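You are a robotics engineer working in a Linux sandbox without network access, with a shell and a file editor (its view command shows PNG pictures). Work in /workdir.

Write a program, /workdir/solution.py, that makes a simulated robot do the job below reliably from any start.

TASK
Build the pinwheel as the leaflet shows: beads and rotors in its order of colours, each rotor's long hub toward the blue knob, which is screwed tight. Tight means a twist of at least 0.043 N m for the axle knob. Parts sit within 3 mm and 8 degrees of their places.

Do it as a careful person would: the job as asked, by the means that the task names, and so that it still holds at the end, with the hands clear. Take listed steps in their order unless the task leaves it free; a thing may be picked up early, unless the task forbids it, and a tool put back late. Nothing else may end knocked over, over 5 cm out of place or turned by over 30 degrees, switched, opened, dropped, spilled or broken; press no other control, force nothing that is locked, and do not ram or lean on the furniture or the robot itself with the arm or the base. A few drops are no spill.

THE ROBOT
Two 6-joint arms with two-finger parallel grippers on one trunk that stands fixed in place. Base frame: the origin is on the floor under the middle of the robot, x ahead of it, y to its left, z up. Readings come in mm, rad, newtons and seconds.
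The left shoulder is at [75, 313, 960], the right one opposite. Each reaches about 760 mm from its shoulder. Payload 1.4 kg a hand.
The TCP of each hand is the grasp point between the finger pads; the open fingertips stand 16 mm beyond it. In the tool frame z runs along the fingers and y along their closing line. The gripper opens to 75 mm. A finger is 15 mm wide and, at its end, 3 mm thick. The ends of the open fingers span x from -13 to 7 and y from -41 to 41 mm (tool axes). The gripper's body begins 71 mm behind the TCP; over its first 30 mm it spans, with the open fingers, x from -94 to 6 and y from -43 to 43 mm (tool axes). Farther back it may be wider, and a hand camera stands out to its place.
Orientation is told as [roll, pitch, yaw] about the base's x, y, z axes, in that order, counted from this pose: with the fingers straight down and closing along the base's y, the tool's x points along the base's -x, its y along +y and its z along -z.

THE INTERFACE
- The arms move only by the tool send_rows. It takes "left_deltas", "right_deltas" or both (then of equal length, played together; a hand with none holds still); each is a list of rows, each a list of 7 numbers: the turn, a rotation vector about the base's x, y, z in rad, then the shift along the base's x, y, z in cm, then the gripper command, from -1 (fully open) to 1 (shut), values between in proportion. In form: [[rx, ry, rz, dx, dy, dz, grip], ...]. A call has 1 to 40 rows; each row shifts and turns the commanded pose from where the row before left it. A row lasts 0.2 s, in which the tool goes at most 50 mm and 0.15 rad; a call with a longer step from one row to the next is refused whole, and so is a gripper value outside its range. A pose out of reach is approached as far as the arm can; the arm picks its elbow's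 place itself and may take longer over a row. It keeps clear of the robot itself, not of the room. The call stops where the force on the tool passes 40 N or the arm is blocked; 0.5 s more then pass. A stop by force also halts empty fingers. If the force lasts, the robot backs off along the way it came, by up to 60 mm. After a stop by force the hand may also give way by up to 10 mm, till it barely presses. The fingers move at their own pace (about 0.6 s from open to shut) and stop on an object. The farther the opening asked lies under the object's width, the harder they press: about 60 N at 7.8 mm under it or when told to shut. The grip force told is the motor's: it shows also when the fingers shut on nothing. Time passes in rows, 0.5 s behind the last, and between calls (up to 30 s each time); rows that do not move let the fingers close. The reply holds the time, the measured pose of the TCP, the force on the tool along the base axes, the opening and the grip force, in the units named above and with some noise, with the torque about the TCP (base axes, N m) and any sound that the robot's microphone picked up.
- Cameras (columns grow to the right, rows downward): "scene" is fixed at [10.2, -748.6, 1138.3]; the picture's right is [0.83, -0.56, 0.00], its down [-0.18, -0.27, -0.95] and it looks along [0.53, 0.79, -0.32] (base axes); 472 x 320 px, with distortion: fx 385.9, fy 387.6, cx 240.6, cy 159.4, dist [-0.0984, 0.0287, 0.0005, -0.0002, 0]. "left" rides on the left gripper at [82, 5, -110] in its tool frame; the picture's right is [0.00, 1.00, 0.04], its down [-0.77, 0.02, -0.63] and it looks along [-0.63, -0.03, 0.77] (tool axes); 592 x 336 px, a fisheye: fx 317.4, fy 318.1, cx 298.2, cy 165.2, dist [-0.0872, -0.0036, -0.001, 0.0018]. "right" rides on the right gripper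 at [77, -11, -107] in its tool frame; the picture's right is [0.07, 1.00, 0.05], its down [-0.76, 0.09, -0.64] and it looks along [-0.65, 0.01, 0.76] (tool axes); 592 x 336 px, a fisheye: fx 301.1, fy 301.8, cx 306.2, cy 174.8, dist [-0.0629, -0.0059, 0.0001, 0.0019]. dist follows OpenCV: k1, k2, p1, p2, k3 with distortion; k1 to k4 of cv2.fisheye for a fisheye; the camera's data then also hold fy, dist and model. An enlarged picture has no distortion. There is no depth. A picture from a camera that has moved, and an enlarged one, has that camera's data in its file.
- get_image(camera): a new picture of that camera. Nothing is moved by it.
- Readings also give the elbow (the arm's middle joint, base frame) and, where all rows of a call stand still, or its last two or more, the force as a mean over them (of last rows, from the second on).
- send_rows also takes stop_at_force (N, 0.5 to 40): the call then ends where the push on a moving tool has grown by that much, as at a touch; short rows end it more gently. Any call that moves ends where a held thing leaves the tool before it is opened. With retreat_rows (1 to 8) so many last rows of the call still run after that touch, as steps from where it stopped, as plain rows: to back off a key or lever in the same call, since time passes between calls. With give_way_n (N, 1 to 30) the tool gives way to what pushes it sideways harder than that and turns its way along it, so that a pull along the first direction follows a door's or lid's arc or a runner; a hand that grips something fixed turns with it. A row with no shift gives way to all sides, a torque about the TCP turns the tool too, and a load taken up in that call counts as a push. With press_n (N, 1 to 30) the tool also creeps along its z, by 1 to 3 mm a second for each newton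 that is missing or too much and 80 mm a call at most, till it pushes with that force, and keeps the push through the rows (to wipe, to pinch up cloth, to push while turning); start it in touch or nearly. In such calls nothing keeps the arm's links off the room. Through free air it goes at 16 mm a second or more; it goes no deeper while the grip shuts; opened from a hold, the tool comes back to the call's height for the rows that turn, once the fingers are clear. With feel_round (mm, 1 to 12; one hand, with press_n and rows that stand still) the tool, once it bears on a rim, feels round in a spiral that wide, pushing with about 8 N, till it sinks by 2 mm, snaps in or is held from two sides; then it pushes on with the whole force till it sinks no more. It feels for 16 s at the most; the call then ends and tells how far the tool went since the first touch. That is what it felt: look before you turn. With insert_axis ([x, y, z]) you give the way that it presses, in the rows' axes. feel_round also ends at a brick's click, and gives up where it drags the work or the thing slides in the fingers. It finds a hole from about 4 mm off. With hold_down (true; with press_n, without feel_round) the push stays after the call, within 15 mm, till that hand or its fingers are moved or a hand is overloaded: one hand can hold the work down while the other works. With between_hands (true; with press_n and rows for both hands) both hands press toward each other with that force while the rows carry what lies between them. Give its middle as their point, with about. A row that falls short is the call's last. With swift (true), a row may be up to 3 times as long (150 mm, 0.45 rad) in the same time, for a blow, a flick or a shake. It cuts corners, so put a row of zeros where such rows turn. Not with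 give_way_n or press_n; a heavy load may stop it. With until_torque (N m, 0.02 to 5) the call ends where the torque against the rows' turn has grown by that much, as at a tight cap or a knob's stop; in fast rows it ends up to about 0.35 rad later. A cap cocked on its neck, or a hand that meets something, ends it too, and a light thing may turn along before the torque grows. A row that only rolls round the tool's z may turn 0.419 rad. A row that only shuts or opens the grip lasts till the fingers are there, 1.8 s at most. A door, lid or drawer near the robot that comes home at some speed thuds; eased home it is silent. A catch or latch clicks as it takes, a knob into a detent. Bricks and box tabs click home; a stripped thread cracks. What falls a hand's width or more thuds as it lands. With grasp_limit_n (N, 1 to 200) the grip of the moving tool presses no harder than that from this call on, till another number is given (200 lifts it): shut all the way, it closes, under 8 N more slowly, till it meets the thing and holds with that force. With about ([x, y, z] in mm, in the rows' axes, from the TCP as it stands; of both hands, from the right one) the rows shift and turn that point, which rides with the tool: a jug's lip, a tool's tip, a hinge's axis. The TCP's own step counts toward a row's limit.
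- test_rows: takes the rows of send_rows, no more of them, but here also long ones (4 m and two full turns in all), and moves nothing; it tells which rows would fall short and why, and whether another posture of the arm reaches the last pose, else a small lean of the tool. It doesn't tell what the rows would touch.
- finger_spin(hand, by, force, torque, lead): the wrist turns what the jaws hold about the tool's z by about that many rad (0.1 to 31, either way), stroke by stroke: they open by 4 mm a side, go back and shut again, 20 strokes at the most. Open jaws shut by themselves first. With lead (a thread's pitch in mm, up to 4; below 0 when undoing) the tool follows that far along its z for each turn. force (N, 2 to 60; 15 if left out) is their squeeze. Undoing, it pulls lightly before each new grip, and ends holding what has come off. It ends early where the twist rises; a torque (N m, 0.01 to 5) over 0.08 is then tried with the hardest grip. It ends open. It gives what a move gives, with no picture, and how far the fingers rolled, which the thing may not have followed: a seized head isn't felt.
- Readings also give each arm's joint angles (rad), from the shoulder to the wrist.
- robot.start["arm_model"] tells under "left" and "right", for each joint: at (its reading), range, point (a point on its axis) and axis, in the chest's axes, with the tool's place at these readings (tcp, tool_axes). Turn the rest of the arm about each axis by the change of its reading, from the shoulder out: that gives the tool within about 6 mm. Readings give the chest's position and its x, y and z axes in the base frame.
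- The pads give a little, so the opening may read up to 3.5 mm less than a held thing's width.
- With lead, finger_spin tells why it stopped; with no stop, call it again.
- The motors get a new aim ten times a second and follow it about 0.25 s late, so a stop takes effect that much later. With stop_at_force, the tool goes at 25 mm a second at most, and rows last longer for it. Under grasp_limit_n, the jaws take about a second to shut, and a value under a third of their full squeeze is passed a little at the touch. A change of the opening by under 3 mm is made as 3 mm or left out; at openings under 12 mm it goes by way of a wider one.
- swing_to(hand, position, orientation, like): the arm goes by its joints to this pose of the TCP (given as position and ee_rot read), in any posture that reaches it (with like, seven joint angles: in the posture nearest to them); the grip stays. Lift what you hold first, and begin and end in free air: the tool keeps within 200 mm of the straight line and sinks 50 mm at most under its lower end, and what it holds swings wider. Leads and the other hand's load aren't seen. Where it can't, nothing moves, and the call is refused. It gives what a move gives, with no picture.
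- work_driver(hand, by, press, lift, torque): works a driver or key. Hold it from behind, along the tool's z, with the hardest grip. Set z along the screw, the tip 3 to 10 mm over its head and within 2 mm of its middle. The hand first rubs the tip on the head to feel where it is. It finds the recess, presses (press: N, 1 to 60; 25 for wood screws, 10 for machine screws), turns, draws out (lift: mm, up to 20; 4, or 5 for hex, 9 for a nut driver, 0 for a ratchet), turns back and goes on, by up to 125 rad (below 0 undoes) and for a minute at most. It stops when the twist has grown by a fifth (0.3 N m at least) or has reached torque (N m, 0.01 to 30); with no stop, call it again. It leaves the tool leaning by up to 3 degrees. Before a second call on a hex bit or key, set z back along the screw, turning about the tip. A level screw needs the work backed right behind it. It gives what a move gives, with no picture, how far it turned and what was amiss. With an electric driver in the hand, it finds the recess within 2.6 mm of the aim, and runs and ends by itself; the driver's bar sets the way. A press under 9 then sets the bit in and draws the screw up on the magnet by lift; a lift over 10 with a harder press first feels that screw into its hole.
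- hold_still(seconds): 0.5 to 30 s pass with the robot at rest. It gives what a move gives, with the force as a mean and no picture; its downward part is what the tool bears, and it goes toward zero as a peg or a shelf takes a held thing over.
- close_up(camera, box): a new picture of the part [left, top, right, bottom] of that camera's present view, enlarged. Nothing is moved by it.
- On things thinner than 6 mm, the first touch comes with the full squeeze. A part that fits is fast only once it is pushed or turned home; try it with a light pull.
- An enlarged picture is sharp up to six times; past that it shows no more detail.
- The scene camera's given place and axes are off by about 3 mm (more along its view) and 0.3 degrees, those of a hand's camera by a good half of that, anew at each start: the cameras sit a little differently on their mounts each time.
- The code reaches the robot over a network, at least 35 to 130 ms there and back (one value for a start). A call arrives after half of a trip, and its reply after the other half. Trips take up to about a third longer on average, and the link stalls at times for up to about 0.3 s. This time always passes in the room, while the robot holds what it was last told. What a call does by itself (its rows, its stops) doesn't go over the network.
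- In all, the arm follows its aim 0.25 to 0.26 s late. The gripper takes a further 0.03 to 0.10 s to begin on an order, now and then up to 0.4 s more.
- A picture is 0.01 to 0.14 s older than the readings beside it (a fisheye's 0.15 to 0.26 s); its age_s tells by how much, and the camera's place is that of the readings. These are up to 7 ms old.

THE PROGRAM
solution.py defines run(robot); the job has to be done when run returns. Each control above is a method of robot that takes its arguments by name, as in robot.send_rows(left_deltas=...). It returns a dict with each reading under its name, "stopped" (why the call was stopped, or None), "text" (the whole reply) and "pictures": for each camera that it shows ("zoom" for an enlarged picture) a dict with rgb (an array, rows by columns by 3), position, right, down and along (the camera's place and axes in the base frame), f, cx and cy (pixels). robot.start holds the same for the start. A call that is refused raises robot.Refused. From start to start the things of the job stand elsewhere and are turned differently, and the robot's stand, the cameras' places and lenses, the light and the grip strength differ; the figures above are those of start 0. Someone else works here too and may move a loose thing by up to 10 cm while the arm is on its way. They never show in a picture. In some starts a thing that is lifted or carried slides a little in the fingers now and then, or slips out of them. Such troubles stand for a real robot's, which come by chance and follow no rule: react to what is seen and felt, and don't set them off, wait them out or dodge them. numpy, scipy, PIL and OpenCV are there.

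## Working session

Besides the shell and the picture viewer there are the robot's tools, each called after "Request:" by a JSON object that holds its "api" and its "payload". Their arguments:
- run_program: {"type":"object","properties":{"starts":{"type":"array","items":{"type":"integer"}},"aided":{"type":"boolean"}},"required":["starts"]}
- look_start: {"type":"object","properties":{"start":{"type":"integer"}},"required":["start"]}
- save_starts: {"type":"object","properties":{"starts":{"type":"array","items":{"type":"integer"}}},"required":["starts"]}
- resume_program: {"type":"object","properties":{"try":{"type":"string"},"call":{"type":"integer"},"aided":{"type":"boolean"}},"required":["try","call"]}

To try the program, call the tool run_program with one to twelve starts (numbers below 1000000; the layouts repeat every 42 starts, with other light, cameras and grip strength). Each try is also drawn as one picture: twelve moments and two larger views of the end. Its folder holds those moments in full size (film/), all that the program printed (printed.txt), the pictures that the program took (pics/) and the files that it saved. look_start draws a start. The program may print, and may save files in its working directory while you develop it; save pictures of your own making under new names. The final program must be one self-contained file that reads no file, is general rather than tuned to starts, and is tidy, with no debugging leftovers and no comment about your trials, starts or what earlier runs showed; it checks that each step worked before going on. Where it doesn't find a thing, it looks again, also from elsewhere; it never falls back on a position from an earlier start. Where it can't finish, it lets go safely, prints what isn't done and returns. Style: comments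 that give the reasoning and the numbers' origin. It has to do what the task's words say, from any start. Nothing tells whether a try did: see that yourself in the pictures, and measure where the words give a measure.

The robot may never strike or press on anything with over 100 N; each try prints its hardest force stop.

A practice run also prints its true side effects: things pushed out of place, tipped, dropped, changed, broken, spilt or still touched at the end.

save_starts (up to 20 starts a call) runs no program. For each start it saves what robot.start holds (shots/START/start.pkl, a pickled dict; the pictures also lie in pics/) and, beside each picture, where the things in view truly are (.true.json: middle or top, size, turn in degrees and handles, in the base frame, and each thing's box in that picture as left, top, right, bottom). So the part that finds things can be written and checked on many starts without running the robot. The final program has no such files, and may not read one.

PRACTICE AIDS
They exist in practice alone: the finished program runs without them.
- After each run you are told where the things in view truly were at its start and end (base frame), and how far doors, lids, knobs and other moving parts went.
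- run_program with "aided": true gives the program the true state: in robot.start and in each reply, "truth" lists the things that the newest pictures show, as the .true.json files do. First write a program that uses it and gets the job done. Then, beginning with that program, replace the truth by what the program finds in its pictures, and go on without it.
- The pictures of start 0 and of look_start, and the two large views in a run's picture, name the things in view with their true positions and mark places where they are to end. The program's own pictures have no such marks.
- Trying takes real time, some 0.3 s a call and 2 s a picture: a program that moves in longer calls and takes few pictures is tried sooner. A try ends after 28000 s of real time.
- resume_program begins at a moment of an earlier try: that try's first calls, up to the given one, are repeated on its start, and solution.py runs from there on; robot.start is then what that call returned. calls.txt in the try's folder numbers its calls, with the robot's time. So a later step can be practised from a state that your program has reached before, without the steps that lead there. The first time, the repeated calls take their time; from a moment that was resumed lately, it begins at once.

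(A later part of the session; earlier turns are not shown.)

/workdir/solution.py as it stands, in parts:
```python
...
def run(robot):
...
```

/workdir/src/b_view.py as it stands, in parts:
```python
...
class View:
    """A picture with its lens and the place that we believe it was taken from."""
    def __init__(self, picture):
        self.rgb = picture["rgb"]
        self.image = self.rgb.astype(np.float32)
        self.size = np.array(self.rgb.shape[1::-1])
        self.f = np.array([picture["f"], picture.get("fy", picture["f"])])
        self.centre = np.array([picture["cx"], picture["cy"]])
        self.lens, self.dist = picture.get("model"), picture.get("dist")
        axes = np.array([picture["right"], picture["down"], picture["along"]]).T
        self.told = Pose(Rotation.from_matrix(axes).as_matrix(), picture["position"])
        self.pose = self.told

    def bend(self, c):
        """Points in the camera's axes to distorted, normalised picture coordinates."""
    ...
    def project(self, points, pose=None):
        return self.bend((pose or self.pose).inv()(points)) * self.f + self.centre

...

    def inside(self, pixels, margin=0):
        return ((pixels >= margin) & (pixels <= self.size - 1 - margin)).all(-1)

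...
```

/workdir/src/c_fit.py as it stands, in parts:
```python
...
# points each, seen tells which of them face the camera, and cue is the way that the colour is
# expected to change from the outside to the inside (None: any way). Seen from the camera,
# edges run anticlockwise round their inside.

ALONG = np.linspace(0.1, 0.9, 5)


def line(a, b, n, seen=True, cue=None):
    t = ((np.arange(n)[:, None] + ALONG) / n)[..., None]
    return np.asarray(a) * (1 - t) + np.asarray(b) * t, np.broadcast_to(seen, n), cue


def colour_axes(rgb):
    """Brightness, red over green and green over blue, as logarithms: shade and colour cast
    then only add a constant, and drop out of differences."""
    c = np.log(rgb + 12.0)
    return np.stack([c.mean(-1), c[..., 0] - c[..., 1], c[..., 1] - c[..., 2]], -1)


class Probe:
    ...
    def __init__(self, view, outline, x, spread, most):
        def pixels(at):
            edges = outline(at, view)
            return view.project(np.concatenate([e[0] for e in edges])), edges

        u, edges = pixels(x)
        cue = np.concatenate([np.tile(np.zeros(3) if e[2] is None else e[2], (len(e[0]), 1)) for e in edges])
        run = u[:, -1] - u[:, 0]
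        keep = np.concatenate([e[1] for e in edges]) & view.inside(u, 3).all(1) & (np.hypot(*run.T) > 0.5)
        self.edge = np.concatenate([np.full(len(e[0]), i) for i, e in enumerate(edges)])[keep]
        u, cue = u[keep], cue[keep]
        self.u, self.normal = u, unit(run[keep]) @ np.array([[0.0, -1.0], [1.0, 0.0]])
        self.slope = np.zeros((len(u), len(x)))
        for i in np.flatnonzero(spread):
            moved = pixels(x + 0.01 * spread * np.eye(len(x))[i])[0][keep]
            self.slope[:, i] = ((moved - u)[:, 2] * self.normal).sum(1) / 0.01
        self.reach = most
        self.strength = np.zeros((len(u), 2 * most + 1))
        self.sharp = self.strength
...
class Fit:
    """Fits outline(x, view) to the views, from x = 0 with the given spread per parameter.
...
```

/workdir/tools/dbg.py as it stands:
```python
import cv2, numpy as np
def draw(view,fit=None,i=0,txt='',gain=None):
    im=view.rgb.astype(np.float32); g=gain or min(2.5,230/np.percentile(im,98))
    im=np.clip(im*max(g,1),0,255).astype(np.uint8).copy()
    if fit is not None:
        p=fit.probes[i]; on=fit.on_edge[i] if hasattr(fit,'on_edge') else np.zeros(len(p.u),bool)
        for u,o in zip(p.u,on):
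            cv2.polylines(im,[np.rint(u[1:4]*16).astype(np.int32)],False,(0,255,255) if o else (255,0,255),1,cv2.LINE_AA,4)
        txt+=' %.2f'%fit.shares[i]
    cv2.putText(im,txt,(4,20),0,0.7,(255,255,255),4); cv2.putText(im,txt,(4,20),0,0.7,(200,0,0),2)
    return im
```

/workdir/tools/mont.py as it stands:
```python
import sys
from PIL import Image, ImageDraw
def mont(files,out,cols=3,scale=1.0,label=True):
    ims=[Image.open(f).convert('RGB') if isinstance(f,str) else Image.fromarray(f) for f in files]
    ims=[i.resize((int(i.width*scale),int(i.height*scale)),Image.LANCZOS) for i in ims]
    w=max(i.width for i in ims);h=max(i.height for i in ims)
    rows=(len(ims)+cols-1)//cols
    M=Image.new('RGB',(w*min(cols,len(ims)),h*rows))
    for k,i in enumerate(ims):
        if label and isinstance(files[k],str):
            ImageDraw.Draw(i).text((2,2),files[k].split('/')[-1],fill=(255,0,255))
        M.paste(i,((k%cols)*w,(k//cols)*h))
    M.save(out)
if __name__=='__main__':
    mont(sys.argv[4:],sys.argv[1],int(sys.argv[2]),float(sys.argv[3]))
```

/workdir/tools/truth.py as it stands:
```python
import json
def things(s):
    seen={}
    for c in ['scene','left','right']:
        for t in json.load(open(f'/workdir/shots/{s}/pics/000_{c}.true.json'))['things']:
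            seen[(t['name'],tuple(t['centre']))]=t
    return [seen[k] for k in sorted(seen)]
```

```bash
cd /workdir && mkdir -p dev && cat > src/a_geom.py <<'E'
import itertools

import cv2
import numpy as np
from scipy import ndimage
from scipy.optimize import least_squares
from scipy.spatial import ConvexHull
from scipy.spatial.transform import Rotation

X, Y, Z = np.eye(3)
DEG = np.pi / 180
RANDOM = np.random.default_rng(0)


class Trouble(Exception):
    """A step didn't work; the message says which."""


# ---------------------------------------------------------------- geometry
# Lengths are in mm and angles in rad. Most functions also take stacks of their arguments,
# so that the planners can weigh thousands of poses at once.

def norm(v):
    return np.linalg.norm(v, axis=-1)


def unit(v):
    return v / (norm(v)[..., None] + 1e-12)


def dot(a, b):
    return (a * b).sum(-1)


def rot(axis, angle=1.0):
    vector = np.asarray(axis, float) * np.asarray(angle)[..., None]
    return cv2.Rodrigues(vector)[0] if vector.ndim == 1 else Rotation.from_rotvec(vector).as_matrix()


def rotvec(matrix):
    return Rotation.from_matrix(matrix).as_rotvec()


def turned(matrix, v):
    return (matrix @ np.asarray(v, float)[..., None])[..., 0]


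def angle_between(a, b):
    return np.arctan2(norm(np.cross(a, b)), dot(a, b))


def turn_onto(a, b):
    """The smallest turn that takes direction a into direction b."""
    return rot(unit(np.cross(a, b)), angle_between(a, b))


def heading(v):
    return np.arctan2(v[..., 1], v[..., 0])


def direction(azimuth, elevation=0.0):
    azimuth, elevation = np.broadcast_arrays(azimuth, elevation)
    return np.stack([np.cos(azimuth) * np.cos(elevation), np.sin(azimuth) * np.cos(elevation), np.sin(elevation)], -1)


def wrap(angle, period=2 * np.pi):
    return (angle + period / 2) % period - period / 2


def corners(low, high):
    return np.array(list(itertools.product(*zip(low, high))), float)


class Pose:
    """A frame: its axes (columns of R) and its origin p."""

    def __init__(self, R=np.eye(3), p=(0, 0, 0)):
        stack = np.broadcast_shapes(np.shape(R)[:-2], np.shape(p)[:-1])
        self.R = np.array(np.broadcast_to(R, stack + (3, 3)), float)
        self.p = np.array(np.broadcast_to(p, stack + (3,)), float)

    def __matmul__(self, other):
        return Pose(self.R @ other.R, turned(self.R, other.p) + self.p)

    def __call__(self, points):
        if np.ndim(points) == 1:
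            return turned(self.R, points) + self.p
        return np.asarray(points, float) @ self.R.swapaxes(-1, -2) + self.p[..., None, :]

    def __getitem__(self, i):
        return Pose(self.R[i], self.p[i])

    x = property(lambda self: self.R[..., 0])
    y = property(lambda self: self.R[..., 1])
    z = property(lambda self: self.R[..., 2])

    def inv(self):
        back = self.R.swapaxes(-1, -2)
        return Pose(back, -turned(back, self.p))

    def shifted(self, by):
        return Pose(self.R, self.p + by)

    def nudged(self, d):
        """Shifted by d[:3] and turned by d[3:6], both in its own axes."""
        d = np.asarray(d, float)
        return self @ Pose(rot(d[..., 3:6]), d[..., :3])

    def step_to(self, other):
        """Shift and turn that lead to the other frame, in the outer axes."""
        return np.concatenate([other.p - self.p, rotvec(other.R @ self.R.swapaxes(-1, -2))], -1)

    def stepped(self, d):
        return Pose(rot(d[..., 3:6]) @ self.R, self.p + d[..., :3])


# A solid is a convex body, kept as the planes that bound it.

def hull(points):
    return np.unique(ConvexHull(points).equations.round(4), axis=0)


def drum(radius, low, high):
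    """The corners of an eight-sided prism round an upright cylinder."""
    rim = direction(np.arange(8) * 45 * DEG) * radius / np.cos(22.5 * DEG)
    return np.vstack([rim + low * Z, rim + high * Z])


class Solids:
    def __init__(self, solids):
        self.planes = np.concatenate(solids).astype(np.float32)
        self.first = np.cumsum([0] + [len(s) for s in solids[:-1]])
        self.parts = [slice(i, i + len(s)) for i, s in zip(self.first, solids)]

    def heights(self, points):
        return self.planes[:, :3] @ points.reshape(-1, 3).T.astype(np.float32) + self.planes[:, 3:]

    def distance(self, points):
        """From the nearest solid; off a solid's corners it comes out a little short."""
        h = self.heights(points)
        return np.min([h[part].max(0) for part in self.parts], 0).reshape(points.shape[:-1])

    def hide(self, eye, points):
        """Whether the line of sight passes right through a solid before it gets to the point."""
        eye, points = np.broadcast_arrays(eye, points)
        a, b = self.heights(eye), self.heights(points)
        t = a / np.where(a == b, -1e-6, a - b)
        enters = np.maximum.reduceat(np.where(a > b, t, 0), self.first)
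        leaves = np.minimum.reduceat(np.where(a > b, 1, t), self.first)
        return ((enters < leaves) & (leaves > 0) & (leaves < 1)).any(0).reshape(points.shape[:-1])
E
python3 - <<'E'
import re
p='/workdir/src/c_fit.py'; s=open(p).read()
a=s.index('ALONG = '); b=s.index('def colour_axes')
s=s[:a]+'''ALONG = np.linspace(0.1, 0.9, 5)
ANY, DARKER = np.zeros(3), np.array([-1.0, 0, 0])


def line(a, b, n, seen=True, cue=ANY):
    t = ((np.arange(n)[:, None] + ALONG) / n)[..., None]
    return np.asarray(a) * (1 - t) + np.asarray(b) * t, np.broadcast_to(seen, n), cue


'''+s[b:]
s=s.replace("(None: any way)","(ANY: any way)")
s=s.replace('''            return view.project(np.concatenate([e[0] for e in edges])), edges

        u, edges = pixels(x)
        cue = np.concatenate([np.tile(np.zeros(3) if e[2] is None else e[2], (len(e[0]), 1)) for e in edges])
''','''            return view.project(np.concatenate([e[0] for e in edges])), edges

        u, edges = pixels(x)
        cue = np.concatenate([np.broadcast_to(e[2], (len(e[0]), 3)) for e in edges])
''')
s=s.replace('''(np.hypot(*run.T) > 0.5)
''','''(np.hypot(*run.T) > 0.5)
        keep &= ~view.hidden(np.concatenate([e[0][:, 2] for e in edges]))
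''')
open(p,'w').write(s)
p='/workdir/src/b_view.py'; s=open(p).read()
s=s.replace('''        self.pose = self.told
''','''        self.pose = self.told
        self.screens = []   # solids that are known to stand in the way
''')
s=s.replace('''    def inside(self''','''    def hidden(self, points):
        return Solids(self.screens).hide(self.pose.p, points) if self.screens else np.zeros(points.shape[:-1], bool)

    def inside(self''')
open(p,'w').write(s)
E
cat > src/d_things.py <<'E'


# ---------------------------------------------------------------- the things
# Sizes are measured from close-ups, for a kit of scale 1; the kit's real scale comes out of the
# calibration. Each part's origin is the middle of the face that goes on first, with z
# pointing into the part, so every part is fitted by a move along its own -z.

# How a colour differs from its likely surroundings, in the terms of colour_axes.
CUES = {"green": (0, -1, 0.2), "orange": (0, 1, 0.5), "white": (1, -0.6, -0.6), "yellow": (0, 0, 1),
        "blue": (0, -0.3, -1), "brown": (-1, 1, 0), None: (0, 0, 0)}


def lathe(pose, profile, eye, cue=ANY, n=20):
    """The edges of a convex turned body. profile lists (radius, height) from the rim of the
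    bore in the bottom round to that in the top; a radius of 0 means no bore."""
    e = pose.inv()(eye)
    r, z = np.transpose(profile)
    out, up = unit(np.c_[np.diff(z), -np.diff(r)]).T
    turn = (np.arange(n)[:, None] + ALONG) * 2 * np.pi / n
    spokes = direction(turn)
    facing = out[:, None] * (spokes[:, 2] @ e - r[:-1, None]) + (up * (e[2] - z[:-1]))[:, None] > 0
    edges = []
    for i in np.flatnonzero(r):
        ring = pose(spokes * r[i] + z[i] * Z)
        if i in (0, len(r) - 1):
            edges.append((ring, facing[-1], DARKER) if i else (ring, facing[0], -DARKER))
        else:
            edges.append((ring, facing[i - 1] | facing[i], np.outer(1.0 * facing[i] - facing[i - 1], cue)))
    for i in np.flatnonzero(np.diff(z) > 2):
        graze = (r[i] - up[i] * (e[2] - z[i]) / out[i]) / (np.hypot(e[0], e[1]) + 1e-9)
        for side in (1, -1):
            spoke = direction(heading(e) + side * np.arccos(np.clip(graze, -1, 1)))
            edges.append(line(pose(spoke * r[i] + z[i] * Z), pose(spoke * r[i + 1] + z[i + 1] * Z),
                              int(np.clip((z[i + 1] - z[i]) / 2.5, 1, 16)), abs(graze) < 1, side * np.array(cue)))
    return edges


def cuboid(pose, half, low, high, eye, cue=ANY, across=5, up=5):
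    """The edges of a square prism, half as wide as given, from height low to high."""
    edges = []
    for k in range(4):
        side = pose @ Pose(rot(Z, k * np.pi / 2))
        e = side.inv()(eye)
        for a, b, n, beyond in (((half, high), (-half, high), across, e[2] > high),
                                ((-half, low), (half, low), across, e[2] < low),
                                ((half, low), (half, high), up, e[1] > half)):
            facing = e[0] > half
            edges.append(line(side((half, *a)), side((half, *b)), n, facing or beyond,
                              (1.0 * facing - beyond) * np.array(cue)))
    return edges


def square_hole(pose, half, eye):
    """The mouth of a square hole in a face that looks along the pose's z."""
    rim = pose(direction(np.arange(45, 406, 90) * DEG) * half * np.sqrt(2))
    return [line(a, b, 3, dot(eye - pose.p, pose.z) > 0, DARKER) for a, b in zip(rim, rim[1:])]


class Thing:
    scale = 1.0     # of the whole kit
    square = False  # whether its turn about z matters
    colour = None

    def __init__(self, pose, colour=None):
        self.pose = pose
        self.colour = colour or self.colour
        self.cue = np.array(CUES[self.colour], float)

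    def __str__(self):
        return f"{self.colour or 'wooden'} {type(self).__name__.lower()}"

    def points(self, pose=None):
        return (pose or self.pose)(np.vstack(self.bodies()) * self.scale)

    def solids(self, pose=None):
        return [hull((pose or self.pose)(body * self.scale)) for body in self.bodies()]

    def fit(self, views, spread, pose=None):
        """The fit of its outline, from its believed pose; the new pose is kept in the fit."""
        pose = pose or self.pose
        fit = Fit(lambda x, view: self.edges(pose.nudged(x), view.pose.p), spread, views)
        fit.pose = pose.nudged(fit.x)
        return fit


class Turned(Thing):
    radius = property(lambda self: max(r for r, _ in self.profile))
    height = property(lambda self: self.profile[-1][1])

    def edges(self, pose, eye):
        return lathe(pose, np.array(self.profile) * self.scale, eye, self.cue)

    def bodies(self):
        return [drum(self.radius, 0, self.height)]


class Bead(Turned):
    profile = (8.75, 0), (12.2, 0), (16.4, 6.5), (16.4, 22.45), (12.2, 28.95), (8.75, 28.95)


class Spacer(Turned):
    colour = "yellow"
    profile = (3.2, 0), (7.0, 0), (7.7, 0.8), (7.7, 8.05), (7.0, 8.85), (3.2, 8.85)


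class Knob(Turned):
    colour = "blue"
    profile = (2.5, 0), (11.6, 0), (12.57, 1.0), (12.57, 12.0), (11.2, 13.4), (0, 13.4)


class Rotor(Turned):
    profile = (3.2, 0), (9.3, 0), (9.3, 25.15), (3.2, 25.15)
    span = 67.0     # radius over the blades; the largest until it is measured

    def bodies(self):
        return [drum(self.radius, 0, self.height), drum(self.span, 0, 13)]


class Stick(Thing):
    square = True
    radius, height = 5.8, 183.25

    def edges(self, pose, eye):
        return cuboid(pose, self.radius * self.scale, 0, self.height * self.scale, eye, across=3, up=20)

    def bodies(self):
        return [corners((-self.radius, -self.radius, 0), (self.radius, self.radius, self.height))]


class Block(Thing):
    """The axle block; its axle runs along x."""
    square, colour = True, "brown"
    radius, height = 12.57, 28.95
    axle_height, axle_end = 19.0, 115.1
    shaft = (0, -102.5), (2.85, -102.5), (2.85, -9.5), (2.1, -8.5), (0, -8.5)
    thread = (0, -8.5), (2.1, -8.5), (2.1, -0.7), (1.5, 0), (0, 0)

    def tip(self, pose=None):
        """The axle's end, with z pointing out of it."""
        return (pose or self.pose) @ Pose(rot(Y, np.pi / 2), np.array([self.axle_end, 0, self.axle_height]) * self.scale)

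    def edges(self, pose, eye):
        k, tip = self.scale, self.tip(pose)
        return (cuboid(pose, self.radius * k, 0, self.height * k, eye, self.cue)
                + lathe(tip, np.array(self.shaft) * k, eye, n=6)[-2:] + lathe(tip, np.array(self.thread) * k, eye, n=6)[2:])

    def bodies(self):
        return [corners((-self.radius, -self.radius, 0), (self.radius, self.radius, self.height)),
                corners((0, -2.9, self.axle_height - 2.9), (self.axle_end, 2.9, self.axle_height + 2.9))]


class Foot(Thing):
    """Its origin is the mouth of its hole."""
    square, colour = True, "brown"
    radius, height, wood, hole = 53.0, 30.85, 24.7, 6.55

    def edges(self, pose, eye):
        w, h, a = np.array([self.radius, self.wood, self.hole]) * self.scale
        edges = []
        for k in range(4):
            side = pose @ Pose(rot(Z, k * np.pi / 2))
            e = side.inv()(eye)
            edges += [line(side([w, -w, 0]), side([w, w, 0]), 12, True, ANY if e[0] > w else (-0.3, 1, 0)),
                      line(side([w, w, -h]), side([w, w, 0]), 3, e[0] > w or e[1] > w),
                      line(side([w, -w, -h]), side([w, w, -h]), 4, e[0] > w + 30, (0, 1, 0)),
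                      line(side([a, -a, 0]), side([a, a, 0]), 2, e[0] > 0, DARKER)]
        return edges

    def bodies(self):
        return [corners((-self.radius, -self.radius, -self.height), (self.radius, self.radius, 0))]
E
cat > src/e_arm.py <<'E'


# ---------------------------------------------------------------- an arm
# Link lengths and joint ranges are those of robot.start["arm_model"]. The joints here are the
# turn of the base, three pitches, and the wrist's swing and roll, counted alike for both arms.

LOW = np.array([-2.5, -1.535, 0.3, -1.535, -1.535, -2.059])
HIGH = np.array([2.5, 2.059, 3.054, 1.535, 1.535, 2.059])
SHOULDER, UPPER_ARM, FOREARM, KNUCKLE = (20, 0, 40.9), (0, 0, 264), (245, 0, 60), (74, 0, 0)
TOOL = Pose(rot(Y, np.pi / 2), (166.2, 0, -44.1))   # in the frame of the roll joint

# Measured with the cameras, per joint: how far a link bends under its load (rad per N m), the
# play of the gears, and how far friction keeps the motor behind its aim (rad).
SAG = np.array([0, 0.55, 1.1, 4.5, 14, 0]) / 1000
PLAY = np.array([2.6, 1, 0, 0.7, 1.3, 1]) / 1000
LAG = np.array([1, 5, 2, 14, 10, 11]) / 1000

# The finger on the +y side, from its pad outwards, as measured with the other hand's camera.
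FINGER = np.array([(7, 0, 16), (-8, 0, 16), (7, 3, 16), (-8, 3, 16), (7, 0, -55), (7, 18, -55), (7, 18, -38),
                   (-94, 0, -38), (-94, 18, -38), (-94, 0, -55), (-94, 18, -55)], float)


def links(q):
    """Frames of the upper arm, forearm, knuckle and tool, from the arm's base."""
    q = np.asarray(q, float)
    upper = Pose(rot(Z, q[..., 0])) @ Pose(rot(Y, q[..., 1]), SHOULDER)
    fore = upper @ Pose(rot(Y, q[..., 2] - np.pi / 2), UPPER_ARM)
    knuckle = fore @ Pose(rot(Y, q[..., 3]), FOREARM)
    return upper, fore, knuckle, knuckle @ Pose(rot(Z, q[..., 4]) @ rot(X, q[..., 5]), KNUCKLE) @ TOOL


def joints_for(tool):
    """The inverse of links, with the elbow up; out of reach, the elbow comes out straight."""
    wrist = tool @ TOOL.inv()
    yaw = heading(wrist.p)
    wrist = Pose(rot(Z, -yaw)) @ wrist
    pitch = np.arctan2(-wrist.x[..., 2], wrist.x[..., 0])
    r = wrist.p[..., 0] - SHOULDER[0] - KNUCKLE[0] * np.cos(pitch)
    z = wrist.p[..., 2] - SHOULDER[2] + KNUCKLE[0] * np.sin(pitch)
    a, b = norm(UPPER_ARM), norm(FOREARM)
    bend = np.arccos(np.clip((r * r + z * z - a * a - b * b) / (2 * a * b), -1, 1))
    shoulder = np.arctan2(r, z) - np.arctan2(b * np.sin(bend), a + b * np.cos(bend))
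    elbow = bend + np.arctan2(FOREARM[2], FOREARM[0])
    return np.stack([yaw, shoulder, elbow, wrap(pitch - shoulder - elbow + np.pi / 2),
                     np.arcsin(np.clip(wrist.x[..., 1], -1, 1)), np.arctan2(-wrist.z[..., 1], wrist.y[..., 1])], -1)


def sag(q):
    """How far the arm's own weight bends each joint; masses (kg) are estimates for such an arm."""
    upper, fore, knuckle, tool = links(q)
    wrist = knuckle(KNUCKLE)
    masses = (1.47, (upper.p + fore.p) / 2), (0.98, (fore.p + knuckle.p) / 2), (0.87, knuckle((64, 0, 0))), \
        (0.6, tool((-44, 0, -85)))
    axes = (upper.p, upper.y), (fore.p, upper.y), (knuckle.p, upper.y), (wrist, knuckle.z)
    load = np.zeros(np.shape(q))
    for j, (point, axis) in enumerate(axes):
        load[..., j + 1] = sum(dot(np.cross(at - point, -9.81e-3 * mass * Z), axis) for mass, at in masses[j:])
    return SAG * load


def rod(a, b, radius, n):
    return np.c_[np.linspace(a, b, n), np.linspace(*np.broadcast_to(radius, 2), n)]


class Arm:
    """One arm. Poses and joints are true ones, as far as the calibration knows them, unless
    they are called read or aimed: those are in the robot's own, uncorrected terms."""

    def __init__(self, robot, side):
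        start, model = robot.start, robot.start["arm_model"][side]
        chest = Pose(np.transpose(start["chest axes"]), start["chest position"])
        self.robot, self.side = robot, side
        self.stand = Pose(p=chest(model["point"][0]))
        self.lens = View(start["pictures"][side])
        tool = chest @ Pose(rot(rotvec(np.transpose(model["tool_axes"]))), model["tcp"])
        self.told_mount = tool.inv() @ self.lens.told
        self.read = self.aim = joints_for(self.stand.inv() @ tool)
        self.slack = np.zeros(6)    # on which side of its play each gear lies, -1 to 1
        self.bias = np.zeros(6)     # what the motors lack on top of LAG
        self.opening = self.width = start[side + "_gripper_width"]
        self.held = self.grasp = None   # the thing in the fingers, and its pose in the tool's frame
        self.set_errors(np.zeros(17))

    def set_errors(self, errors):
        self.base = self.stand.nudged(errors[:6])
        self.mount = self.told_mount.nudged(errors[6:12])
        self.offset = np.r_[0, errors[12:]]

    def true(self, read, slack):
        return read + self.offset + sag(read) - PLAY * slack

    def tool(self, q):
        return self.base @ links(q)[3]

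    def joints(self, tool):
        return joints_for(self.base.inv() @ tool)

    def leeway(self, q):
        """How far the joint nearest to an end of its range is from it."""
        return np.minimum(q - self.offset - LOW, HIGH - q + self.offset).min(-1)

    q = property(lambda self: self.true(self.read, self.slack))
    pose = property(lambda self: self.tool(self.q))

    # ------------------------------------------------------------ its body

    def balls(self, q, width, load=None):
        """Balls (x, y, z, radius) that cover the arm; load is points that ride with the tool."""
        upper, fore, knuckle, tool = (self.base @ link for link in links(q))
        finger = np.vstack([rod((5, 1.5, 14), (-7, 1.5, 14), 2, 4), rod((4, 2.5, 7), (-15, 2.5, 7), 3, 4),
                            rod((2, 4, -3), (-26, 4, -3), 5, 4), rod((0, 6, -18), (-45, 6, -18), 8, 4),
                            rod((-4, 8, -44), (-84, 8, -44), 14, 6)]) + [0, width / 2, 0, 0]
        plate = np.c_[corners((-78, -34, -70), (-10, 34, -70))[::2], np.full(4, 22)]
        hand = np.vstack([finger, finger * [1, -1, 1, 1], plate, rod((-44, 0, -95), (-44, 0, -170), (42, 36), 3),
                          rod((0, 0, -118), self.mount.p - 8 * self.mount.z, (12, 20), 5)]
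                         + ([] if load is None else [np.c_[load, np.zeros(len(load))]]))
        parts = ((tool, hand), (knuckle, np.array([(0, 0, 0, 48), (40, 0, 45, 38), (74, 0, 60, 42)])),
                 (fore, np.vstack([(0, 0, 0, 55), rod((50, 0, 58), (200, 0, 60), 40, 4)])),
                 (upper, rod((0, 0, 150), (0, 0, 210), 45, 2)))
        return np.concatenate([frame(b[:, :3]) for frame, b in parts], -2), np.concatenate([b[:, 3] for _, b in parts])

    def screens(self, tool):
        """The fingers and the hand, as solids that block a view."""
        finger = FINGER + Y * self.width / 2
        bodies = finger, finger * [1, -1, 1], corners((-94, -45, -75), (6, 45, -55)), drum(30, -190, -75) - 44 * X
        return [hull(tool(body)) for body in bodies]

    # ------------------------------------------------------------ moving

    def take(self, reply):
        tool = Pose(Rotation.from_euler("xyz", reply[self.side + "_ee_rot"]).as_matrix() @ rot(Y, np.pi),
                    reply[self.side + "_position"])
        read = joints_for(self.stand.inv() @ tool)
        self.slack = np.clip(self.slack + (read - self.read) / 0.004, -1, 1)
        self.read, self.width = read, reply[self.side + "_gripper_width"]
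        self.force = np.array(reply[self.side + "_wrist_force"])
        if self.held:
            self.held.pose = self.pose @ self.grasp

    def send(self, aims, **options):
        """One row for each set of aimed joints. Tells why the robot stopped, if it did."""
        poses = links(np.vstack([self.aim, np.clip(aims, LOW, HIGH)]))[3]
        steps = poses[:-1].step_to(poses[1:])
        rows = np.c_[steps[:, 3:], steps[:, :3] / 10, np.full(len(steps), np.clip(1 - self.opening / 37.5, -1, 1))]
        for i in range(0, len(rows), 40):
            reply = self.robot.send_rows(**{self.side + "_deltas": rows[i:i + 40].tolist()}, **options)
            self.take(reply)
            if reply["stopped"]:
                self.aim = self.read    # after a stop the robot aims at where it is
                return reply["stopped"]
        self.aim = np.clip(aims[-1], LOW, HIGH)

    def follow(self, path, pace=1.0, free=True, **options):
        """Along a path of joints, eased in and out, at that share of the top speed. Each motor is
        aimed ahead by its friction; free moves tell how well that worked."""
        path = np.vstack([self.q, path])
        path = np.vstack([np.linspace(a, b, 12, endpoint=False) for a, b in zip(path, path[1:])] + [path[-1]])
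        tool = links(path)[3]
        steps = tool[:-1].step_to(tool[1:])
        rows = np.max([norm(steps[:, :3]) / 36, norm(steps[:, 3:]) / 0.1, np.abs(np.diff(path, axis=0)).max(1) / 0.1], 0)
        time = np.r_[0, np.cumsum(rows + 1e-9)] / pace
        speed = np.r_[0.3, 0.7, np.ones(int(time[-1]) - 1), 0.7, 0.3] if time[-1] > 2 else np.ones(int(time[-1]) + 1)
        at = np.r_[0, np.cumsum(speed)] / speed.sum() * time[-1]
        path = np.transpose([np.interp(at, time, joint) for joint in path.T])
        wanted = path - self.offset - sag(path - self.offset)
        aims, way, slack = [], np.zeros(6), self.slack
        for before, after in zip(wanted, wanted[1:]):
            way = np.clip(way + (after - before) / 0.002, -1, 1)
            slack = np.clip(slack + (after - before) / (0.004 - PLAY), -1, 1)
            aims.append(after + PLAY * slack + LAG * way + self.bias)
        stopped = self.send(self.eased(aims), **options)
        if free and not stopped:
            self.bias += 0.3 * np.clip(wanted[-1] + PLAY * slack - self.read, -0.02, 0.02)
        return stopped

    def eased(self, aims):
        """After a hard push the aim lies far from the arm; this leads back to it in short rows."""
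        n = int(np.abs(aims[0] - self.aim).sum() / 0.08)
        return np.vstack([np.linspace(self.aim, aims[0], n + 2)[1:-1], aims])

    def slide(self, tool, pace=0.3, free=True, **options):
        """In a straight line to this pose."""
        pose = self.pose
        return self.follow(self.joints(pose.stepped(np.outer(np.arange(1, 7) / 6, pose.step_to(tool)))), pace, free, **options)

    def nudge(self, point, to, pace=0.2, free=True, **options):
        """Takes a point of the tool's frame to a place by the three big joints alone: the wrist's
        joints stick and slip, so they are best left standing in fine work."""
        q = self.q
        for _ in range(3):
            moved = self.tool(q + 1e-4 * np.eye(4, 6, -1))(point)
            q[:3] += 1e-4 * np.linalg.solve((moved[1:] - moved[0]).T, to - moved[0])
        return self.follow(q, pace, free, **options)

    def settle(self, tool, point=(0, 0, 0), within=1.0, turn=1.2 * DEG):
        for _ in range(6):
            if norm(self.pose.step_to(tool)[3:]) > turn:
                self.slide(tool)
                turn *= 1.3
            elif norm(self.pose(point) - tool(point)) > within:
                self.nudge(point, tool(point))
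            else:
                break

    def grip(self, opening, **options):
        self.opening = opening
        self.send([self.aim], **options)

    # ------------------------------------------------------------ its camera

    def picture(self, around=None, margin=6):
        """The whole view, or a close-up that takes in the given points."""
        if around is None:
            view = View(self.robot.get_image(camera=self.side)["pictures"][self.side])
        else:
            u = self.lens.project(around, self.pose @ self.mount)
            # Close-ups are square, and six times is as sharp as they get.
            half = np.clip(np.ptp(u, axis=0).max() / 2 + margin, self.lens.size[0] / 12, self.lens.size[1] / 2)
            middle = np.clip((u.min(0) + u.max(0)) / 2, half, self.lens.size - half)
            box = np.rint(np.r_[middle - half, middle + half]).astype(int).tolist()
            view = View(self.robot.close_up(camera=self.side, box=box)["pictures"]["zoom"])
        view.arm, view.slack = self, self.slack
        view.read = joints_for(self.stand.inv() @ view.told @ self.told_mount.inv())
        self.place(view)
        return view

    def place(self, view):
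        tool = self.tool(self.true(view.read, view.slack))
        view.pose, view.screens = tool @ self.mount, self.screens(tool)
E
cat > src/f_room.py <<'E'


# ---------------------------------------------------------------- keeping clear

REST = np.array([0, 0, 1.5, 1.3, 0, 0])     # hand high over the table's edge, straight before the shoulder


class Room:
    """The two arms and all that is known to stand round them."""

    def __init__(self, robot):
        self.left, self.right = self.arms = Arm(robot, "left"), Arm(robot, "right")
        # The robot's own pedestal and mast, as the cameras show them.
        self.fixed = [hull(corners((-90, -490, 0), (148, 490, 897))), hull(corners((-120, -60, 0), (0, 60, 1700)))]
        self.fixed += [hull(arm.stand(drum(55, -60, 80))) for arm in self.arms]
        self.unknown = []   # space that hasn't been looked at yet
        self.table = 0.0    # its height
        self.things = []

    def other(self, arm):
        return self.left if arm is self.right else self.right

    def solids(self, without=()):
        table = hull(corners((150, -2000, -50), (2000, 2000, self.table)))
        return self.fixed + [table] + [s for t in self.things if t not in without for s in t.solids()]

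    def gauge(self, arm, without=(), width=None, load=None, alone=False):
        """A function that tells how clear the arm is at given joints. load is points in the tool's
        frame, by default those of the held thing; alone leaves the other arm out."""
        solids = Solids(self.solids((arm.held, *without)) + self.unknown)
        other = self.other(arm)
        theirs, their_radii = other.balls(other.q, other.width)
        if load is None and arm.held and arm.held not in without:
            load = outline_points(arm.held, arm.grasp)

        def clearance(q):
            balls, radii = arm.balls(q, arm.width if width is None else width, load)
            gap = solids.distance(balls)
            if not alone:
                apart = dot(balls, balls)[..., None] + dot(theirs, theirs) - 2 * balls @ theirs.T
                gap = np.minimum(gap, (np.sqrt(np.abs(apart)) - their_radii).min(-1))
            return (gap - radii).min(-1)
        return clearance

    def route(self, arm, goal, margin):
        """Joints to pass on the way to the goal. Near ends that lie in tight places the margin
        is let down to what those have."""
        clearance, start = self.gauge(arm), arm.q
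        ends = np.array([start, goal])
        at_ends, end_places = np.minimum(clearance(ends), margin) - 1.5, arm.tool(ends).p

        def clear(*stops):
            for coarse in (0.25, 0.025):
                q = np.vstack([np.linspace(a, b, int(norm(b - a) / coarse) + 2) for a, b in zip(stops, stops[1:])])
                need = (at_ends + 0.15 * norm(arm.tool(q).p[:, None] - end_places)).min(1)
                if (clearance(q) < np.minimum(need, margin - 1.5)).any():
                    return False
            return True

        if clear(start, goal):
            return [goal]
        for count, wide in ((1, 0.25), (2, 0.3), (1, 0.6), (2, 0.7)):
            middle = start + np.sort(RANDOM.uniform(-0.1, 1.1, (400, count, 1)), 1) * (goal - start)
            vias = middle + wide * RANDOM.normal([0, -0.6, -0.4, 0, 0, 0], [0.6, 0.7, 0.7, 1, 0.7, 0.7], middle.shape)
            fine = (clearance(vias.reshape(-1, 6)) > margin) & (arm.leeway(vias.reshape(-1, 6)) > 0.05)
            routes = [[start, *via, goal] for via in vias[fine.reshape(-1, count).all(1)]]
            for stops in sorted(routes, key=lambda r: norm(np.diff(r, axis=0)).sum())[:60]:
                if clear(*stops):
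                    return stops[1:]
        raise Trouble(f"no clear way for the {arm.side} arm")

    def go(self, arm, goal, margin=20):
        stopped = arm.follow(self.route(arm, goal, margin), 0.8 if arm.held else 1.0)
        if stopped:
            raise Trouble(f"the {arm.side} arm was stopped: {stopped}")

    def viewpoints(self, arm, points, ways, distances, without=()):
        """Joints at which the arm's camera sees all the points from those ways and distances,
        with the indices of the ways that they belong to."""
        n, middle = len(ways), (points.min(0) + points.max(0)) / 2
        # The fingers fill the lower half of the picture, so the points go into the upper one.
        spot = unit(np.c_[RANDOM.uniform(-0.45, 0.45, n), RANDOM.uniform(-0.4, 0.05, n), np.ones(n)])
        camera = Pose(rot(ways, RANDOM.uniform(-np.pi, np.pi, n)) @ turn_onto(spot, -ways), middle + ways * distances[:, None])
        q = arm.joints(camera @ arm.mount.inv())
        i = np.flatnonzero((arm.leeway(q) > 0.06) & (q[:, 2] > 55 * DEG))
        seen = camera[i].inv()(points)
        good = arm.lens.inside(arm.lens.project(seen, Pose()), 12).all(1)
        good &= ~Solids(arm.screens(arm.mount.inv())).hide(np.zeros(3), seen).any(1)
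        i = i[good]
        other = self.other(arm)
        i = i[~Solids(self.solids(without) + other.screens(other.pose)).hide(camera.p[i, None], points).any(1)]
        return q[i], i

    def look_from(self, arm, points, way, cone, distance, without=(), margin=20):
        """Takes the camera to where it sees the points from within a cone round this way, from
        about this distance or as much farther as it has to."""
        n = 6000
        tilt = cone * np.sqrt(RANDOM.uniform(size=n))
        ways = turned(rot(unit(np.cross(way, RANDOM.normal(size=(n, 3)))), tilt), unit(way))
        farther = RANDOM.uniform(0, 1, n) ** 2
        q, i = self.viewpoints(arm, points, ways, distance * (1 + 1.5 * farther), without)
        q = q[np.argsort(0.5 * norm(q - arm.q) + (tilt[i] / cone) ** 2 + 3 * farther[i])[:300]]
        q = q[self.gauge(arm)(q) > margin] if len(q) else q
        if not len(q):
            raise Trouble(f"no place from which the {arm.side} camera has a view")
        self.go(arm, q[0], margin)

    def picture(self, arm, around=None, without=(), margin=6):
        view, other = arm.picture(around, margin), self.other(arm)
        view.screens += other.screens(other.pose) + [s for t in self.things if t not in without for s in t.solids()]
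        return view


def outline_points(thing, pose):
    """A thing's corners, and points between them on its long sides."""
    points = thing.points(pose)
    middle = points.mean(0)
    shares = np.linspace(1, 0, int(norm(points - middle).max() / 25) + 1, endpoint=False)
    return np.vstack([middle + share * (points - middle) for share in shares])
E
cat > src/g_calibrate.py <<'E'


# ---------------------------------------------------------------- calibration
# The hands are read some degrees and up to 30 mm off, and the fits leave half a millimetre.
# So both cameras first look at the foot from many postures. That gives each arm's errors, the
# foot's place and the kit's scale, all in one frame in which the table is level.

class Calibration:
    # What is expected beforehand. Per arm: shift and turn of its base, the same of its camera's
    # mount, zero errors of five joints. Then the foot's place, its turn and the kit's scale.
    ARM = [10, 8, 3, 0.015, 0.015, 0.02, 1.5, 1.5, 2, 0.004, 0.004, 0.004, 0.03, 0.03, 0.05, 0.05, 0.05]
    PRIOR = np.array(ARM + ARM + [50, 50, 30, 0.2, 0.03])

    def __init__(self, room, foot):
        self.room, self.foot, self.first = room, foot, foot.pose
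        self.x, self.doubt = np.zeros(len(self.PRIOR)), np.eye(len(self.PRIOR))
        self.sights = []    # each a view and the foot's pose in its camera's frame, at scale 1

    def adopt(self, x):
        x = x * self.PRIOR
        self.room.left.set_errors(x[:17])
        self.room.right.set_errors(x[17:34])
        self.foot.pose = self.first.stepped(np.r_[x[34:37], 0, 0, x[37]])
        Thing.scale = 1 + x[38]
        self.room.table = self.foot.pose.p[2] - Foot.height * Thing.scale

    def expected(self, views):
        arm = views[0].arm
        camera = arm.tool(arm.true(np.array([v.read for v in views]), np.array([v.slack for v in views]))) @ arm.mount
        seen = camera.inv() @ self.foot.pose
        return Pose(seen.R, seen.p / Thing.scale)

    def misfit(self, x):
        self.adopt(x)
        misses = []
        for arm in self.room.arms:
            mine = [s for s in self.sights if s[0].arm is arm]
            if mine:
                seen = Pose([s[1].R for s in mine], [s[1].p for s in mine])
                misses.append(self.expected([s[0] for s in mine]).step_to(seen) / [0.5, 0.5, 0.6, 0.003, 0.003, 0.002])
        return np.vstack(misses)

    def add(self, view, pose):
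        seen = view.pose.inv() @ pose
        self.sights.append((view, Pose(seen.R, seen.p / Thing.scale)))
        result = least_squares(lambda x: np.r_[self.misfit(x).ravel(), x], self.x, loss="soft_l1", f_scale=2, max_nfev=12)
        self.x, self.doubt = result.x, np.linalg.inv(result.jac.T @ result.jac)
        self.adopt(self.x)

    def sight(self, arm):
        """Looks for the foot as widely as the doubt that is left calls for."""
        here, guesses = arm.lens, []
        here.arm, here.read, here.slack = arm, arm.read, arm.slack
        for x in [*RANDOM.multivariate_normal(self.x, self.doubt, 20), self.x]:
            self.adopt(x)
            guesses.append(self.expected([here])[0])
        spread = np.std([Pose().step_to(guesses[-1].inv() @ g) for g in guesses], 0) + [1, 1, 1, 0.005, 0.005, 0.005]
        view = self.room.picture(arm, self.foot.points(), [self.foot], 8 + 2 * spread[:3].max())
        fit = self.foot.fit([view], spread)
        fit = self.foot.fit([view], [2, 2, 3, 0.02, 0.02, 0.02], fit.pose)
        if fit.share > 0.7:
            self.add(view, fit.pose)
        return fit.share > 0.7

    def tour(self, arm, count, stride, margin):
        """Sights from postures as unlike those so far as the room allows."""
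        n = 5000
        ways = direction(RANDOM.uniform(-np.pi, np.pi, n), np.arcsin(RANDOM.uniform(0.45, 1, n)))
        q, _ = self.room.viewpoints(arm, self.foot.points(), ways, RANDOM.uniform(200, 400, n), [self.foot])
        q = q[norm(q - arm.q) < max(stride, np.percentile(norm(q - arm.q), 3))]
        q = q[self.room.gauge(arm)(q) > margin]
        visited = [arm.true(view.read, view.slack) for view, _ in self.sights if view.arm is arm]
        stops = []
        for _ in range(min(count, len(q))):
            stops.append(q[norm(q[:, None] - np.array(visited + stops)).min(1).argmax()])
        while stops:
            self.room.go(arm, stops.pop(int(norm(stops - arm.q).argmin())), margin)
            self.sight(arm)
E
cat > tools/build.py <<'E'
"""build.py [dev files...]: solution.py = src/*.py + dev files"""
import sys,glob
s=''.join(open(f).read() for f in sorted(glob.glob('/workdir/src/*.py')))
for d in sys.argv[1:]: s+='\n\n'+open(f'/workdir/dev/{d}.py').read()
compile(s,'solution.py','exec'); open('/workdir/solution.py','w').write(s); print(s.count('\n'),'lines')
E
cat > tools/lib.py <<'E'
import sys,glob,pickle,time,os,json
sys.path.insert(0,'/workdir/tools')
for _f in sorted(glob.glob('/workdir/src/*.py')): exec(compile(open(_f).read(),_f,'exec'))
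from mont import mont
from dbg import draw
np.set_printoptions(precision=2,suppress=True,linewidth=200)
class Fake:
    def __init__(s,n): s.start=pickle.load(open(f'/workdir/shots/{n}/start.pkl','rb'))
E
cat > /tmp/t.py <<'E'
exec(open('/workdir/tools/lib.py').read())
room=Room(Fake(0)); room.table=742
for a in room.arms: print(a.read, a.pose.p, a.mount.p)
# which tool headings work for sliding along the axle?
for arm in room.arms:
  g=room.gauge(arm,width=18,alone=True)
  print(arm.side,' '.join('%4d'%h for h in range(-100,131,10)))
  for fx in (380,430,480,530,585):
    for fy in (-155,-40,85):
        row=[]
        for h in range(-100,131,10):
            d=direction(h*DEG); rolls=np.arange(-120,121,10)*DEG
            R=rot(Z,h*DEG)@rot(X,rolls)@rot(Y,np.pi/2); ok=np.ones(len(rolls),bool)
            for back in (170,130,60):
                q=arm.joints(Pose(R,np.array([fx,fy,945])-back*d)); ok&=(arm.leeway(q)>0.08)&(g(q)>10)
            row.append('%4d'%(ok.sum()*10) if ok.any() else '   .')
        print('%3d%5d'%(fx,fy),''.join(r+' ' for r in row)[3:])
t=time.time(); g=room.gauge(room.left); g(np.tile(REST,(300,1))); print(time.time()-t, g(REST[None]))
E
python3 /tmp/t.py
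```

```text
[0.7  0.06 1.66 1.41 0.01 0.7 ] [ 235.95  487.89 1003.73] [  81.74    4.47 -110.42]
[0.72 0.21 1.41 1.51 0.   0.71] [ 258.2   -86.56 1022.81] [  76.31  -11.02 -107.68]
left -100  -90  -80  -70  -60  -50  -40  -30  -20  -10    0   10   20   30   40   50   60   70   80   90  100  110  120  130
380 -155 0  190  140   90   50   40   20    .    .    .    .    .    .    .    .    .    .    .    .    .    .    .    .    . 
380  -40 .    .  110   40    .    .    .    .    .    .    .    .    .    .    .    .    .    .    .    .    .    .    .    . 
380   85 .    .    .    .    .    .    .    .    .    .    .    .    .    .    .    .    .    .    .    .    .    .    .    . 
430 -155 0  230  190  140  100   90   90   80   20    .    .    .    .    .    .    .    .    .    .    .    .    .    .    . 
430  -40 .    .  170  100   40    .    .    .    .    .    .    .    .    .    .    .    .    .    .    .    .    .    .    . 
430   85 .    .    .    .   50    .    .    .    .    .    .    .    .    .    .    .    .    .    .    .    .    .    .    . 
480 -155 .  230  230  190  150  120  130  140  150  150  150    .    .    .    .    .    .    .    .    .    .    .    .    . 
480  -40 .    .  200  160  100   60   30   50   90  120  150    .    .    .    .    .    .    .    .    .    .    .    .    . 
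480   85 .    .    .    .  110   40    .    .    .    .   70  120    .    .    .    .    .    .    .    .    .    .    .    . 
530 -155 .  230  230  230  200  180  160  160  150  150  150    .    .    .    .    .    .    .    .    .    .    .    .    . 
530  -40 .    .  230  200  160  110   80   80  110  140  150  150    .    .    .    .    .    .    .    .    .    .    .    . 
530   85 .    .    .    .  170  100   40    .    .   40  100  130    .    .    .    .    .    .    .    .    .    .    .    . 
585 -155 .  180  230  230  230  230  230  230  230  230  230  160    .    .    .    .    .    .    .    .    .    .    .    . 
585  -40 .    .  230  230  210  170  140  130  160  190  230  230    .    .    .    .    .    .    .    .    .    .    .    . 
585   85 .    .    .   70  200  170  110   70   70   80  120  180  230    .    .    .    .    .    .    .    .    .    .    . 
right -100  -90  -80  -70  -60  -50  -40  -30  -20  -10    0   10   20   30   40   50   60   70   80   90  100  110  120  130
380 -155 .    .    .    .    .    .    .    .    .    .    .    .    .    .    .    .    .    .    .    .    .    .    .    . 
380  -40 .    .    .    .    .    .    .    .    .    .    .    .    .    .    .    .    .    .    .    .    .    .    .    . 
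380   85 .    .    .    .    .    .    .    .    .    .    .    .    .    .    .    .    .   50  110  180    .    .    .    . 
430 -155 .    .    .    .    .    .    .    .    .    .    .    .    .    .    .    .    .    .    .    .    .    .    .    . 
430  -40 .    .    .    .    .    .    .    .    .    .    .    .    .    .    .    .   40  100    .    .    .    .    .    . 
430   85 .    .    .    .    .    .    .    .    .    .    .   10   30   60   40   30   60  100  170  210    .    .    .    . 
480 -155 .    .    .    .    .    .    .    .    .   70    .    .    .    .    .   70    .    .    .    .    .    .    .    . 
480  -40 .    .    .    .    .    .    .    .    .    .  110   60    .    .    .   40  100  170    .    .    .    .    .    . 
480   85 .    .    .    .    .    .    .    .    .    .  150  150  120   90   70   80  110  170  200  120    .    .    .    . 
530 -155 .    .    .    .    .    .    .    .  130   80   30    .    .    .   60  130    .    .    .    .    .    .    .    . 
530  -40 .    .    .    .    .    .    .    .    .  150  120   90   40   30   50  100  160  200    .    .    .    .    .    . 
530   85 .    .    .    .    .    .    .    .    .  150  150  150  140  120  110  130  170  200  230    .    .    .    .    . 
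585 -155 .    .    .    .    .    .    .  120  180  130   70   50   50   70  130  180  220    .    .    .    .    .    .    . 
585  -40 .    .    .    .    .    .    .    .  230  190  180  120   80   80  110  160  200  230    .    .    .    .    .    . 
585   85 .    .    .    .    .    .    .    .    .  230  230  230  200  170  170  200  220  230  230    .    .    .    .    . 
0.03085803985595703 [65.9]
```

```bash
cd /workdir && cat > /tmp/t.py <<'E'
exec(open('/workdir/tools/lib.py').read())
from truth import things
AL=[-90,-60,-45,-25,-12,0,12,25,45]
def grasp(al,h):  # part frame -> tool pose; pad point (0,0,10) at height h on the axis
    R=rot(Y,np.pi)@rot(Y,-al*DEG); return Pose(R,Z*h-R@[0,0,10])
spin=Pose(rot(Z,np.arange(72)*5*DEG))
def longest(ok):
    s=''.join('1' if o else '0' for o in np.r_[ok,ok]); return min(72,max(len(x) for x in s.split('0')))*5
for s in range(20):
    room=Room(Fake(s)); T=things(s); f=[t for t in T if t['name']=='pinwheel foot'][0]; room.table=f['foot_top_z'][0]
    G={a:room.gauge(a,width=18,alone=True) for a in room.arms}
    out=[]
    for k in range(4):
        h=wrap(f['yaw']*DEG+k*np.pi/2); d=direction(h)   # insertion direction
        for a in room.arms:
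            row=[]
            for al in AL:
                ok=np.ones(72,bool)
                for back in (122,95):
                    P=Pose(turn_onto(Z,-d),np.r_[f['centre'][:2],room.table+200]-back*d)
                    q=a.joints(P@spin@grasp(al,15)); ok&=(a.leeway(q)>0.08)&(G[a](q)>10)&(q[:,2]>0.8)
                row.append(longest(ok))
            if max(row[3:]): out.append('%s%4d:'%(a.side[0],h/DEG)+' '.join('%3d'%r if r else '  .' for r in row))
    print(s,f['centre'][:2],' | '.join(out))
E
python3 /tmp/t.py
```

```text
0 [577.0, -6.0] l -73: 65  85 100 130 165 230  70  60  55 | l  17: 70  85  95 115 160 230  80  75  85 | r  17:  . 145 175 180 175 145   5  15  15 | r 107: 70  65  70  15   .   .   .   5  60
1 [411.0, -30.0] l -44: 60 165 180 160  40   .   .   .   5 | r -44: 85  80  10   .   .   .   .   .  70 | l  45: 80  25   5   .   .   .   .   .  40 | r  45: 90 160 165 120   .   .   .   .   . | l-134: 80  30  10   .   .   .   .   .  45
2 [418.0, -98.0] l-119: 75  80  80  25   .   .   .  65  85 | l -29: 75 140 165  20  70  55   .   .  15 | r -29: 90  80  90   .   .   .   .   .  90 | r  60:100 100 105 100  90   .  15  20  15
3 [527.0, -79.0] l -47:  . 165 190 185 180 145   5  20  15 | r -47: 80  80  75   5   .   .   .  35  85 | l  42: 70  70  60   .   .   .   .   .  55 | r  42: 80 145 165 170 155  80   .   5  10
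4 [524.0, 51.0] l-121: 70  30  15   .   .   .   .   .  25 | l -32:  . 175 175 165 145  40   .   5  10 | r -32: 75  75  75  60   .   .   .  65  60 | l  58: 75  70  20   .   .   .   .   .  50 | r  58: 45 120 165 180 180 160  15  20  20
5 [485.0, 85.0] l -20: 75 170 175 160  40   .   .   .   . | r -20: 70  80  80  75  35   .   .  65  75 | l  68: 80  20   .   .   .   .   .   .  15 | r  68: 70 110 145 175 180 170  20  25  25 | l-111: 85  75  15   .   .   .   .   .  65
6 [553.0, -158.0] l -84: 55  80  90 115 215 225  95  65  55 | l   5: 55  75  80 105 145 225 105  85  85 | r   5: 65 165 170 165 140   .   .   .   5 | r  95: 75  80  35   .   .   .   .   .  70
7 [587.0, -46.0] l -59: 40  95 120 185 200 220  50  35  25 | r -59: 70  65  35   .   .   .   .   .  45 | l  30: 65  75  75  80  80   .  60  85  85 | r  30:  . 175 185 180 160  95   .  10  10
8 [571.0, -159.0] l -22:  .  80 120 205 215 230  75  40  30 | r -22: 80 105 120 140 145 185  40  40  45 | r  67: 80  90 100 110 125   . 105 125 110 | l-112: 65  70  65  65   .   .   .   .  55
9 [560.0, -10.0] l -69: 65  95 110 155 190 220  55  45  40 | l  20: 75  85  90 105 125   .  85 130 105 | r  20:  . 170 180 175 160  95   .  10  10 | r 111: 75  70  65   .   .   .   .   .  55
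10 [465.0, -66.0] l -58: 65 145 170 170 165 100   .  10  15 | r -58: 85  30  10   .   .   .   .   .  50 | l  31: 75  75  70  10   .   .   .  30  60 | r  31: 70 165 180 165   .   .   .   .   . | r 121: 85  20   5   .   .   .   .   .  35
11 [475.0, -106.0] r  62: 95 110 110 125 125 110  25  40  45 | l-117: 70  75  70  25   .   .   .  45  70 | l -27: 35 135 170 165 155 105   .  10  15 | r -27: 90  95  95 105  95   .   . 105 105
12 [379.0, -117.0] r 127: 50   5   .   .   .   .   .   .  10 | l-142: 75  40  15   .   .   .   .   .  40 | l -52:  . 165 175 165 125   .   .   .   5 | r -52: 90  15   .   .   .   .   .   .  60
13 [459.0, -72.0] l -82: 80 100 120 140 150 185  40  40  45 | l   8: 80  90 100  45 120   .   .  70 100 | r   8:100 135 150  25 105   .   .   .   . | r  98: 85  85  85   5   .   .   .  65  90
14 [399.0, -72.0] l -38: 75 165 165  85  90   .   .   .   5 | r -38: 85  85  15   .   .   .   .   .  70 | r  52:105 140 125 105  55   .   .   .   . | l-127: 80  80  30   .   .   .   .   .  65
15 [451.0, -118.0] l -67: 55 125 165 175 165 100   .  15  15 | r -67: 85  10   .   .   .   .   .   .  40 | l  22: 75  70  70  55   .   .   .   .  55 | r  22:100 165 170  65   .   .   .   .   . | r 112: 85  20   5   .   .   .   .   .  55
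16 [478.0, 0.0] l-106: 80  80  80  15   .   .   .  65  85 | l -16: 85 145 160 160 145   .   .   .  10 | r -16: 85  95 100 105 105   .   . 100 105 | r  73: 85 110 115 145 140 170  35  40  35
17 [503.0, 67.0] r  94: 75  80  90 100 115   . 140 120 100 | l -85: 85  90  90 100  95   .  75 110 100 | l   4: 95 115 130 150 155  95   .  20  25 | r   4: 70 100 120 155 160 125   .  20  30
18 [512.0, 55.0] l-103: 80  80  75   .   .   .   .  25  75 | l -13: 80 150 165 160 145   .   .   .  10 | r -13: 75  85  95 105 115   .  30 110 100 | r  76: 75 100 110 145 170 210  50  45  40
19 [461.0, 12.0] l -24: 70 160 170 165 115  30   .   .   5 | r -24: 80  90  90  85   .   .   .  85  90 | r  65: 90 125 140 155 165 120  10  20  25 | l-115: 80  75  35   .   .   .   .   .  75
```

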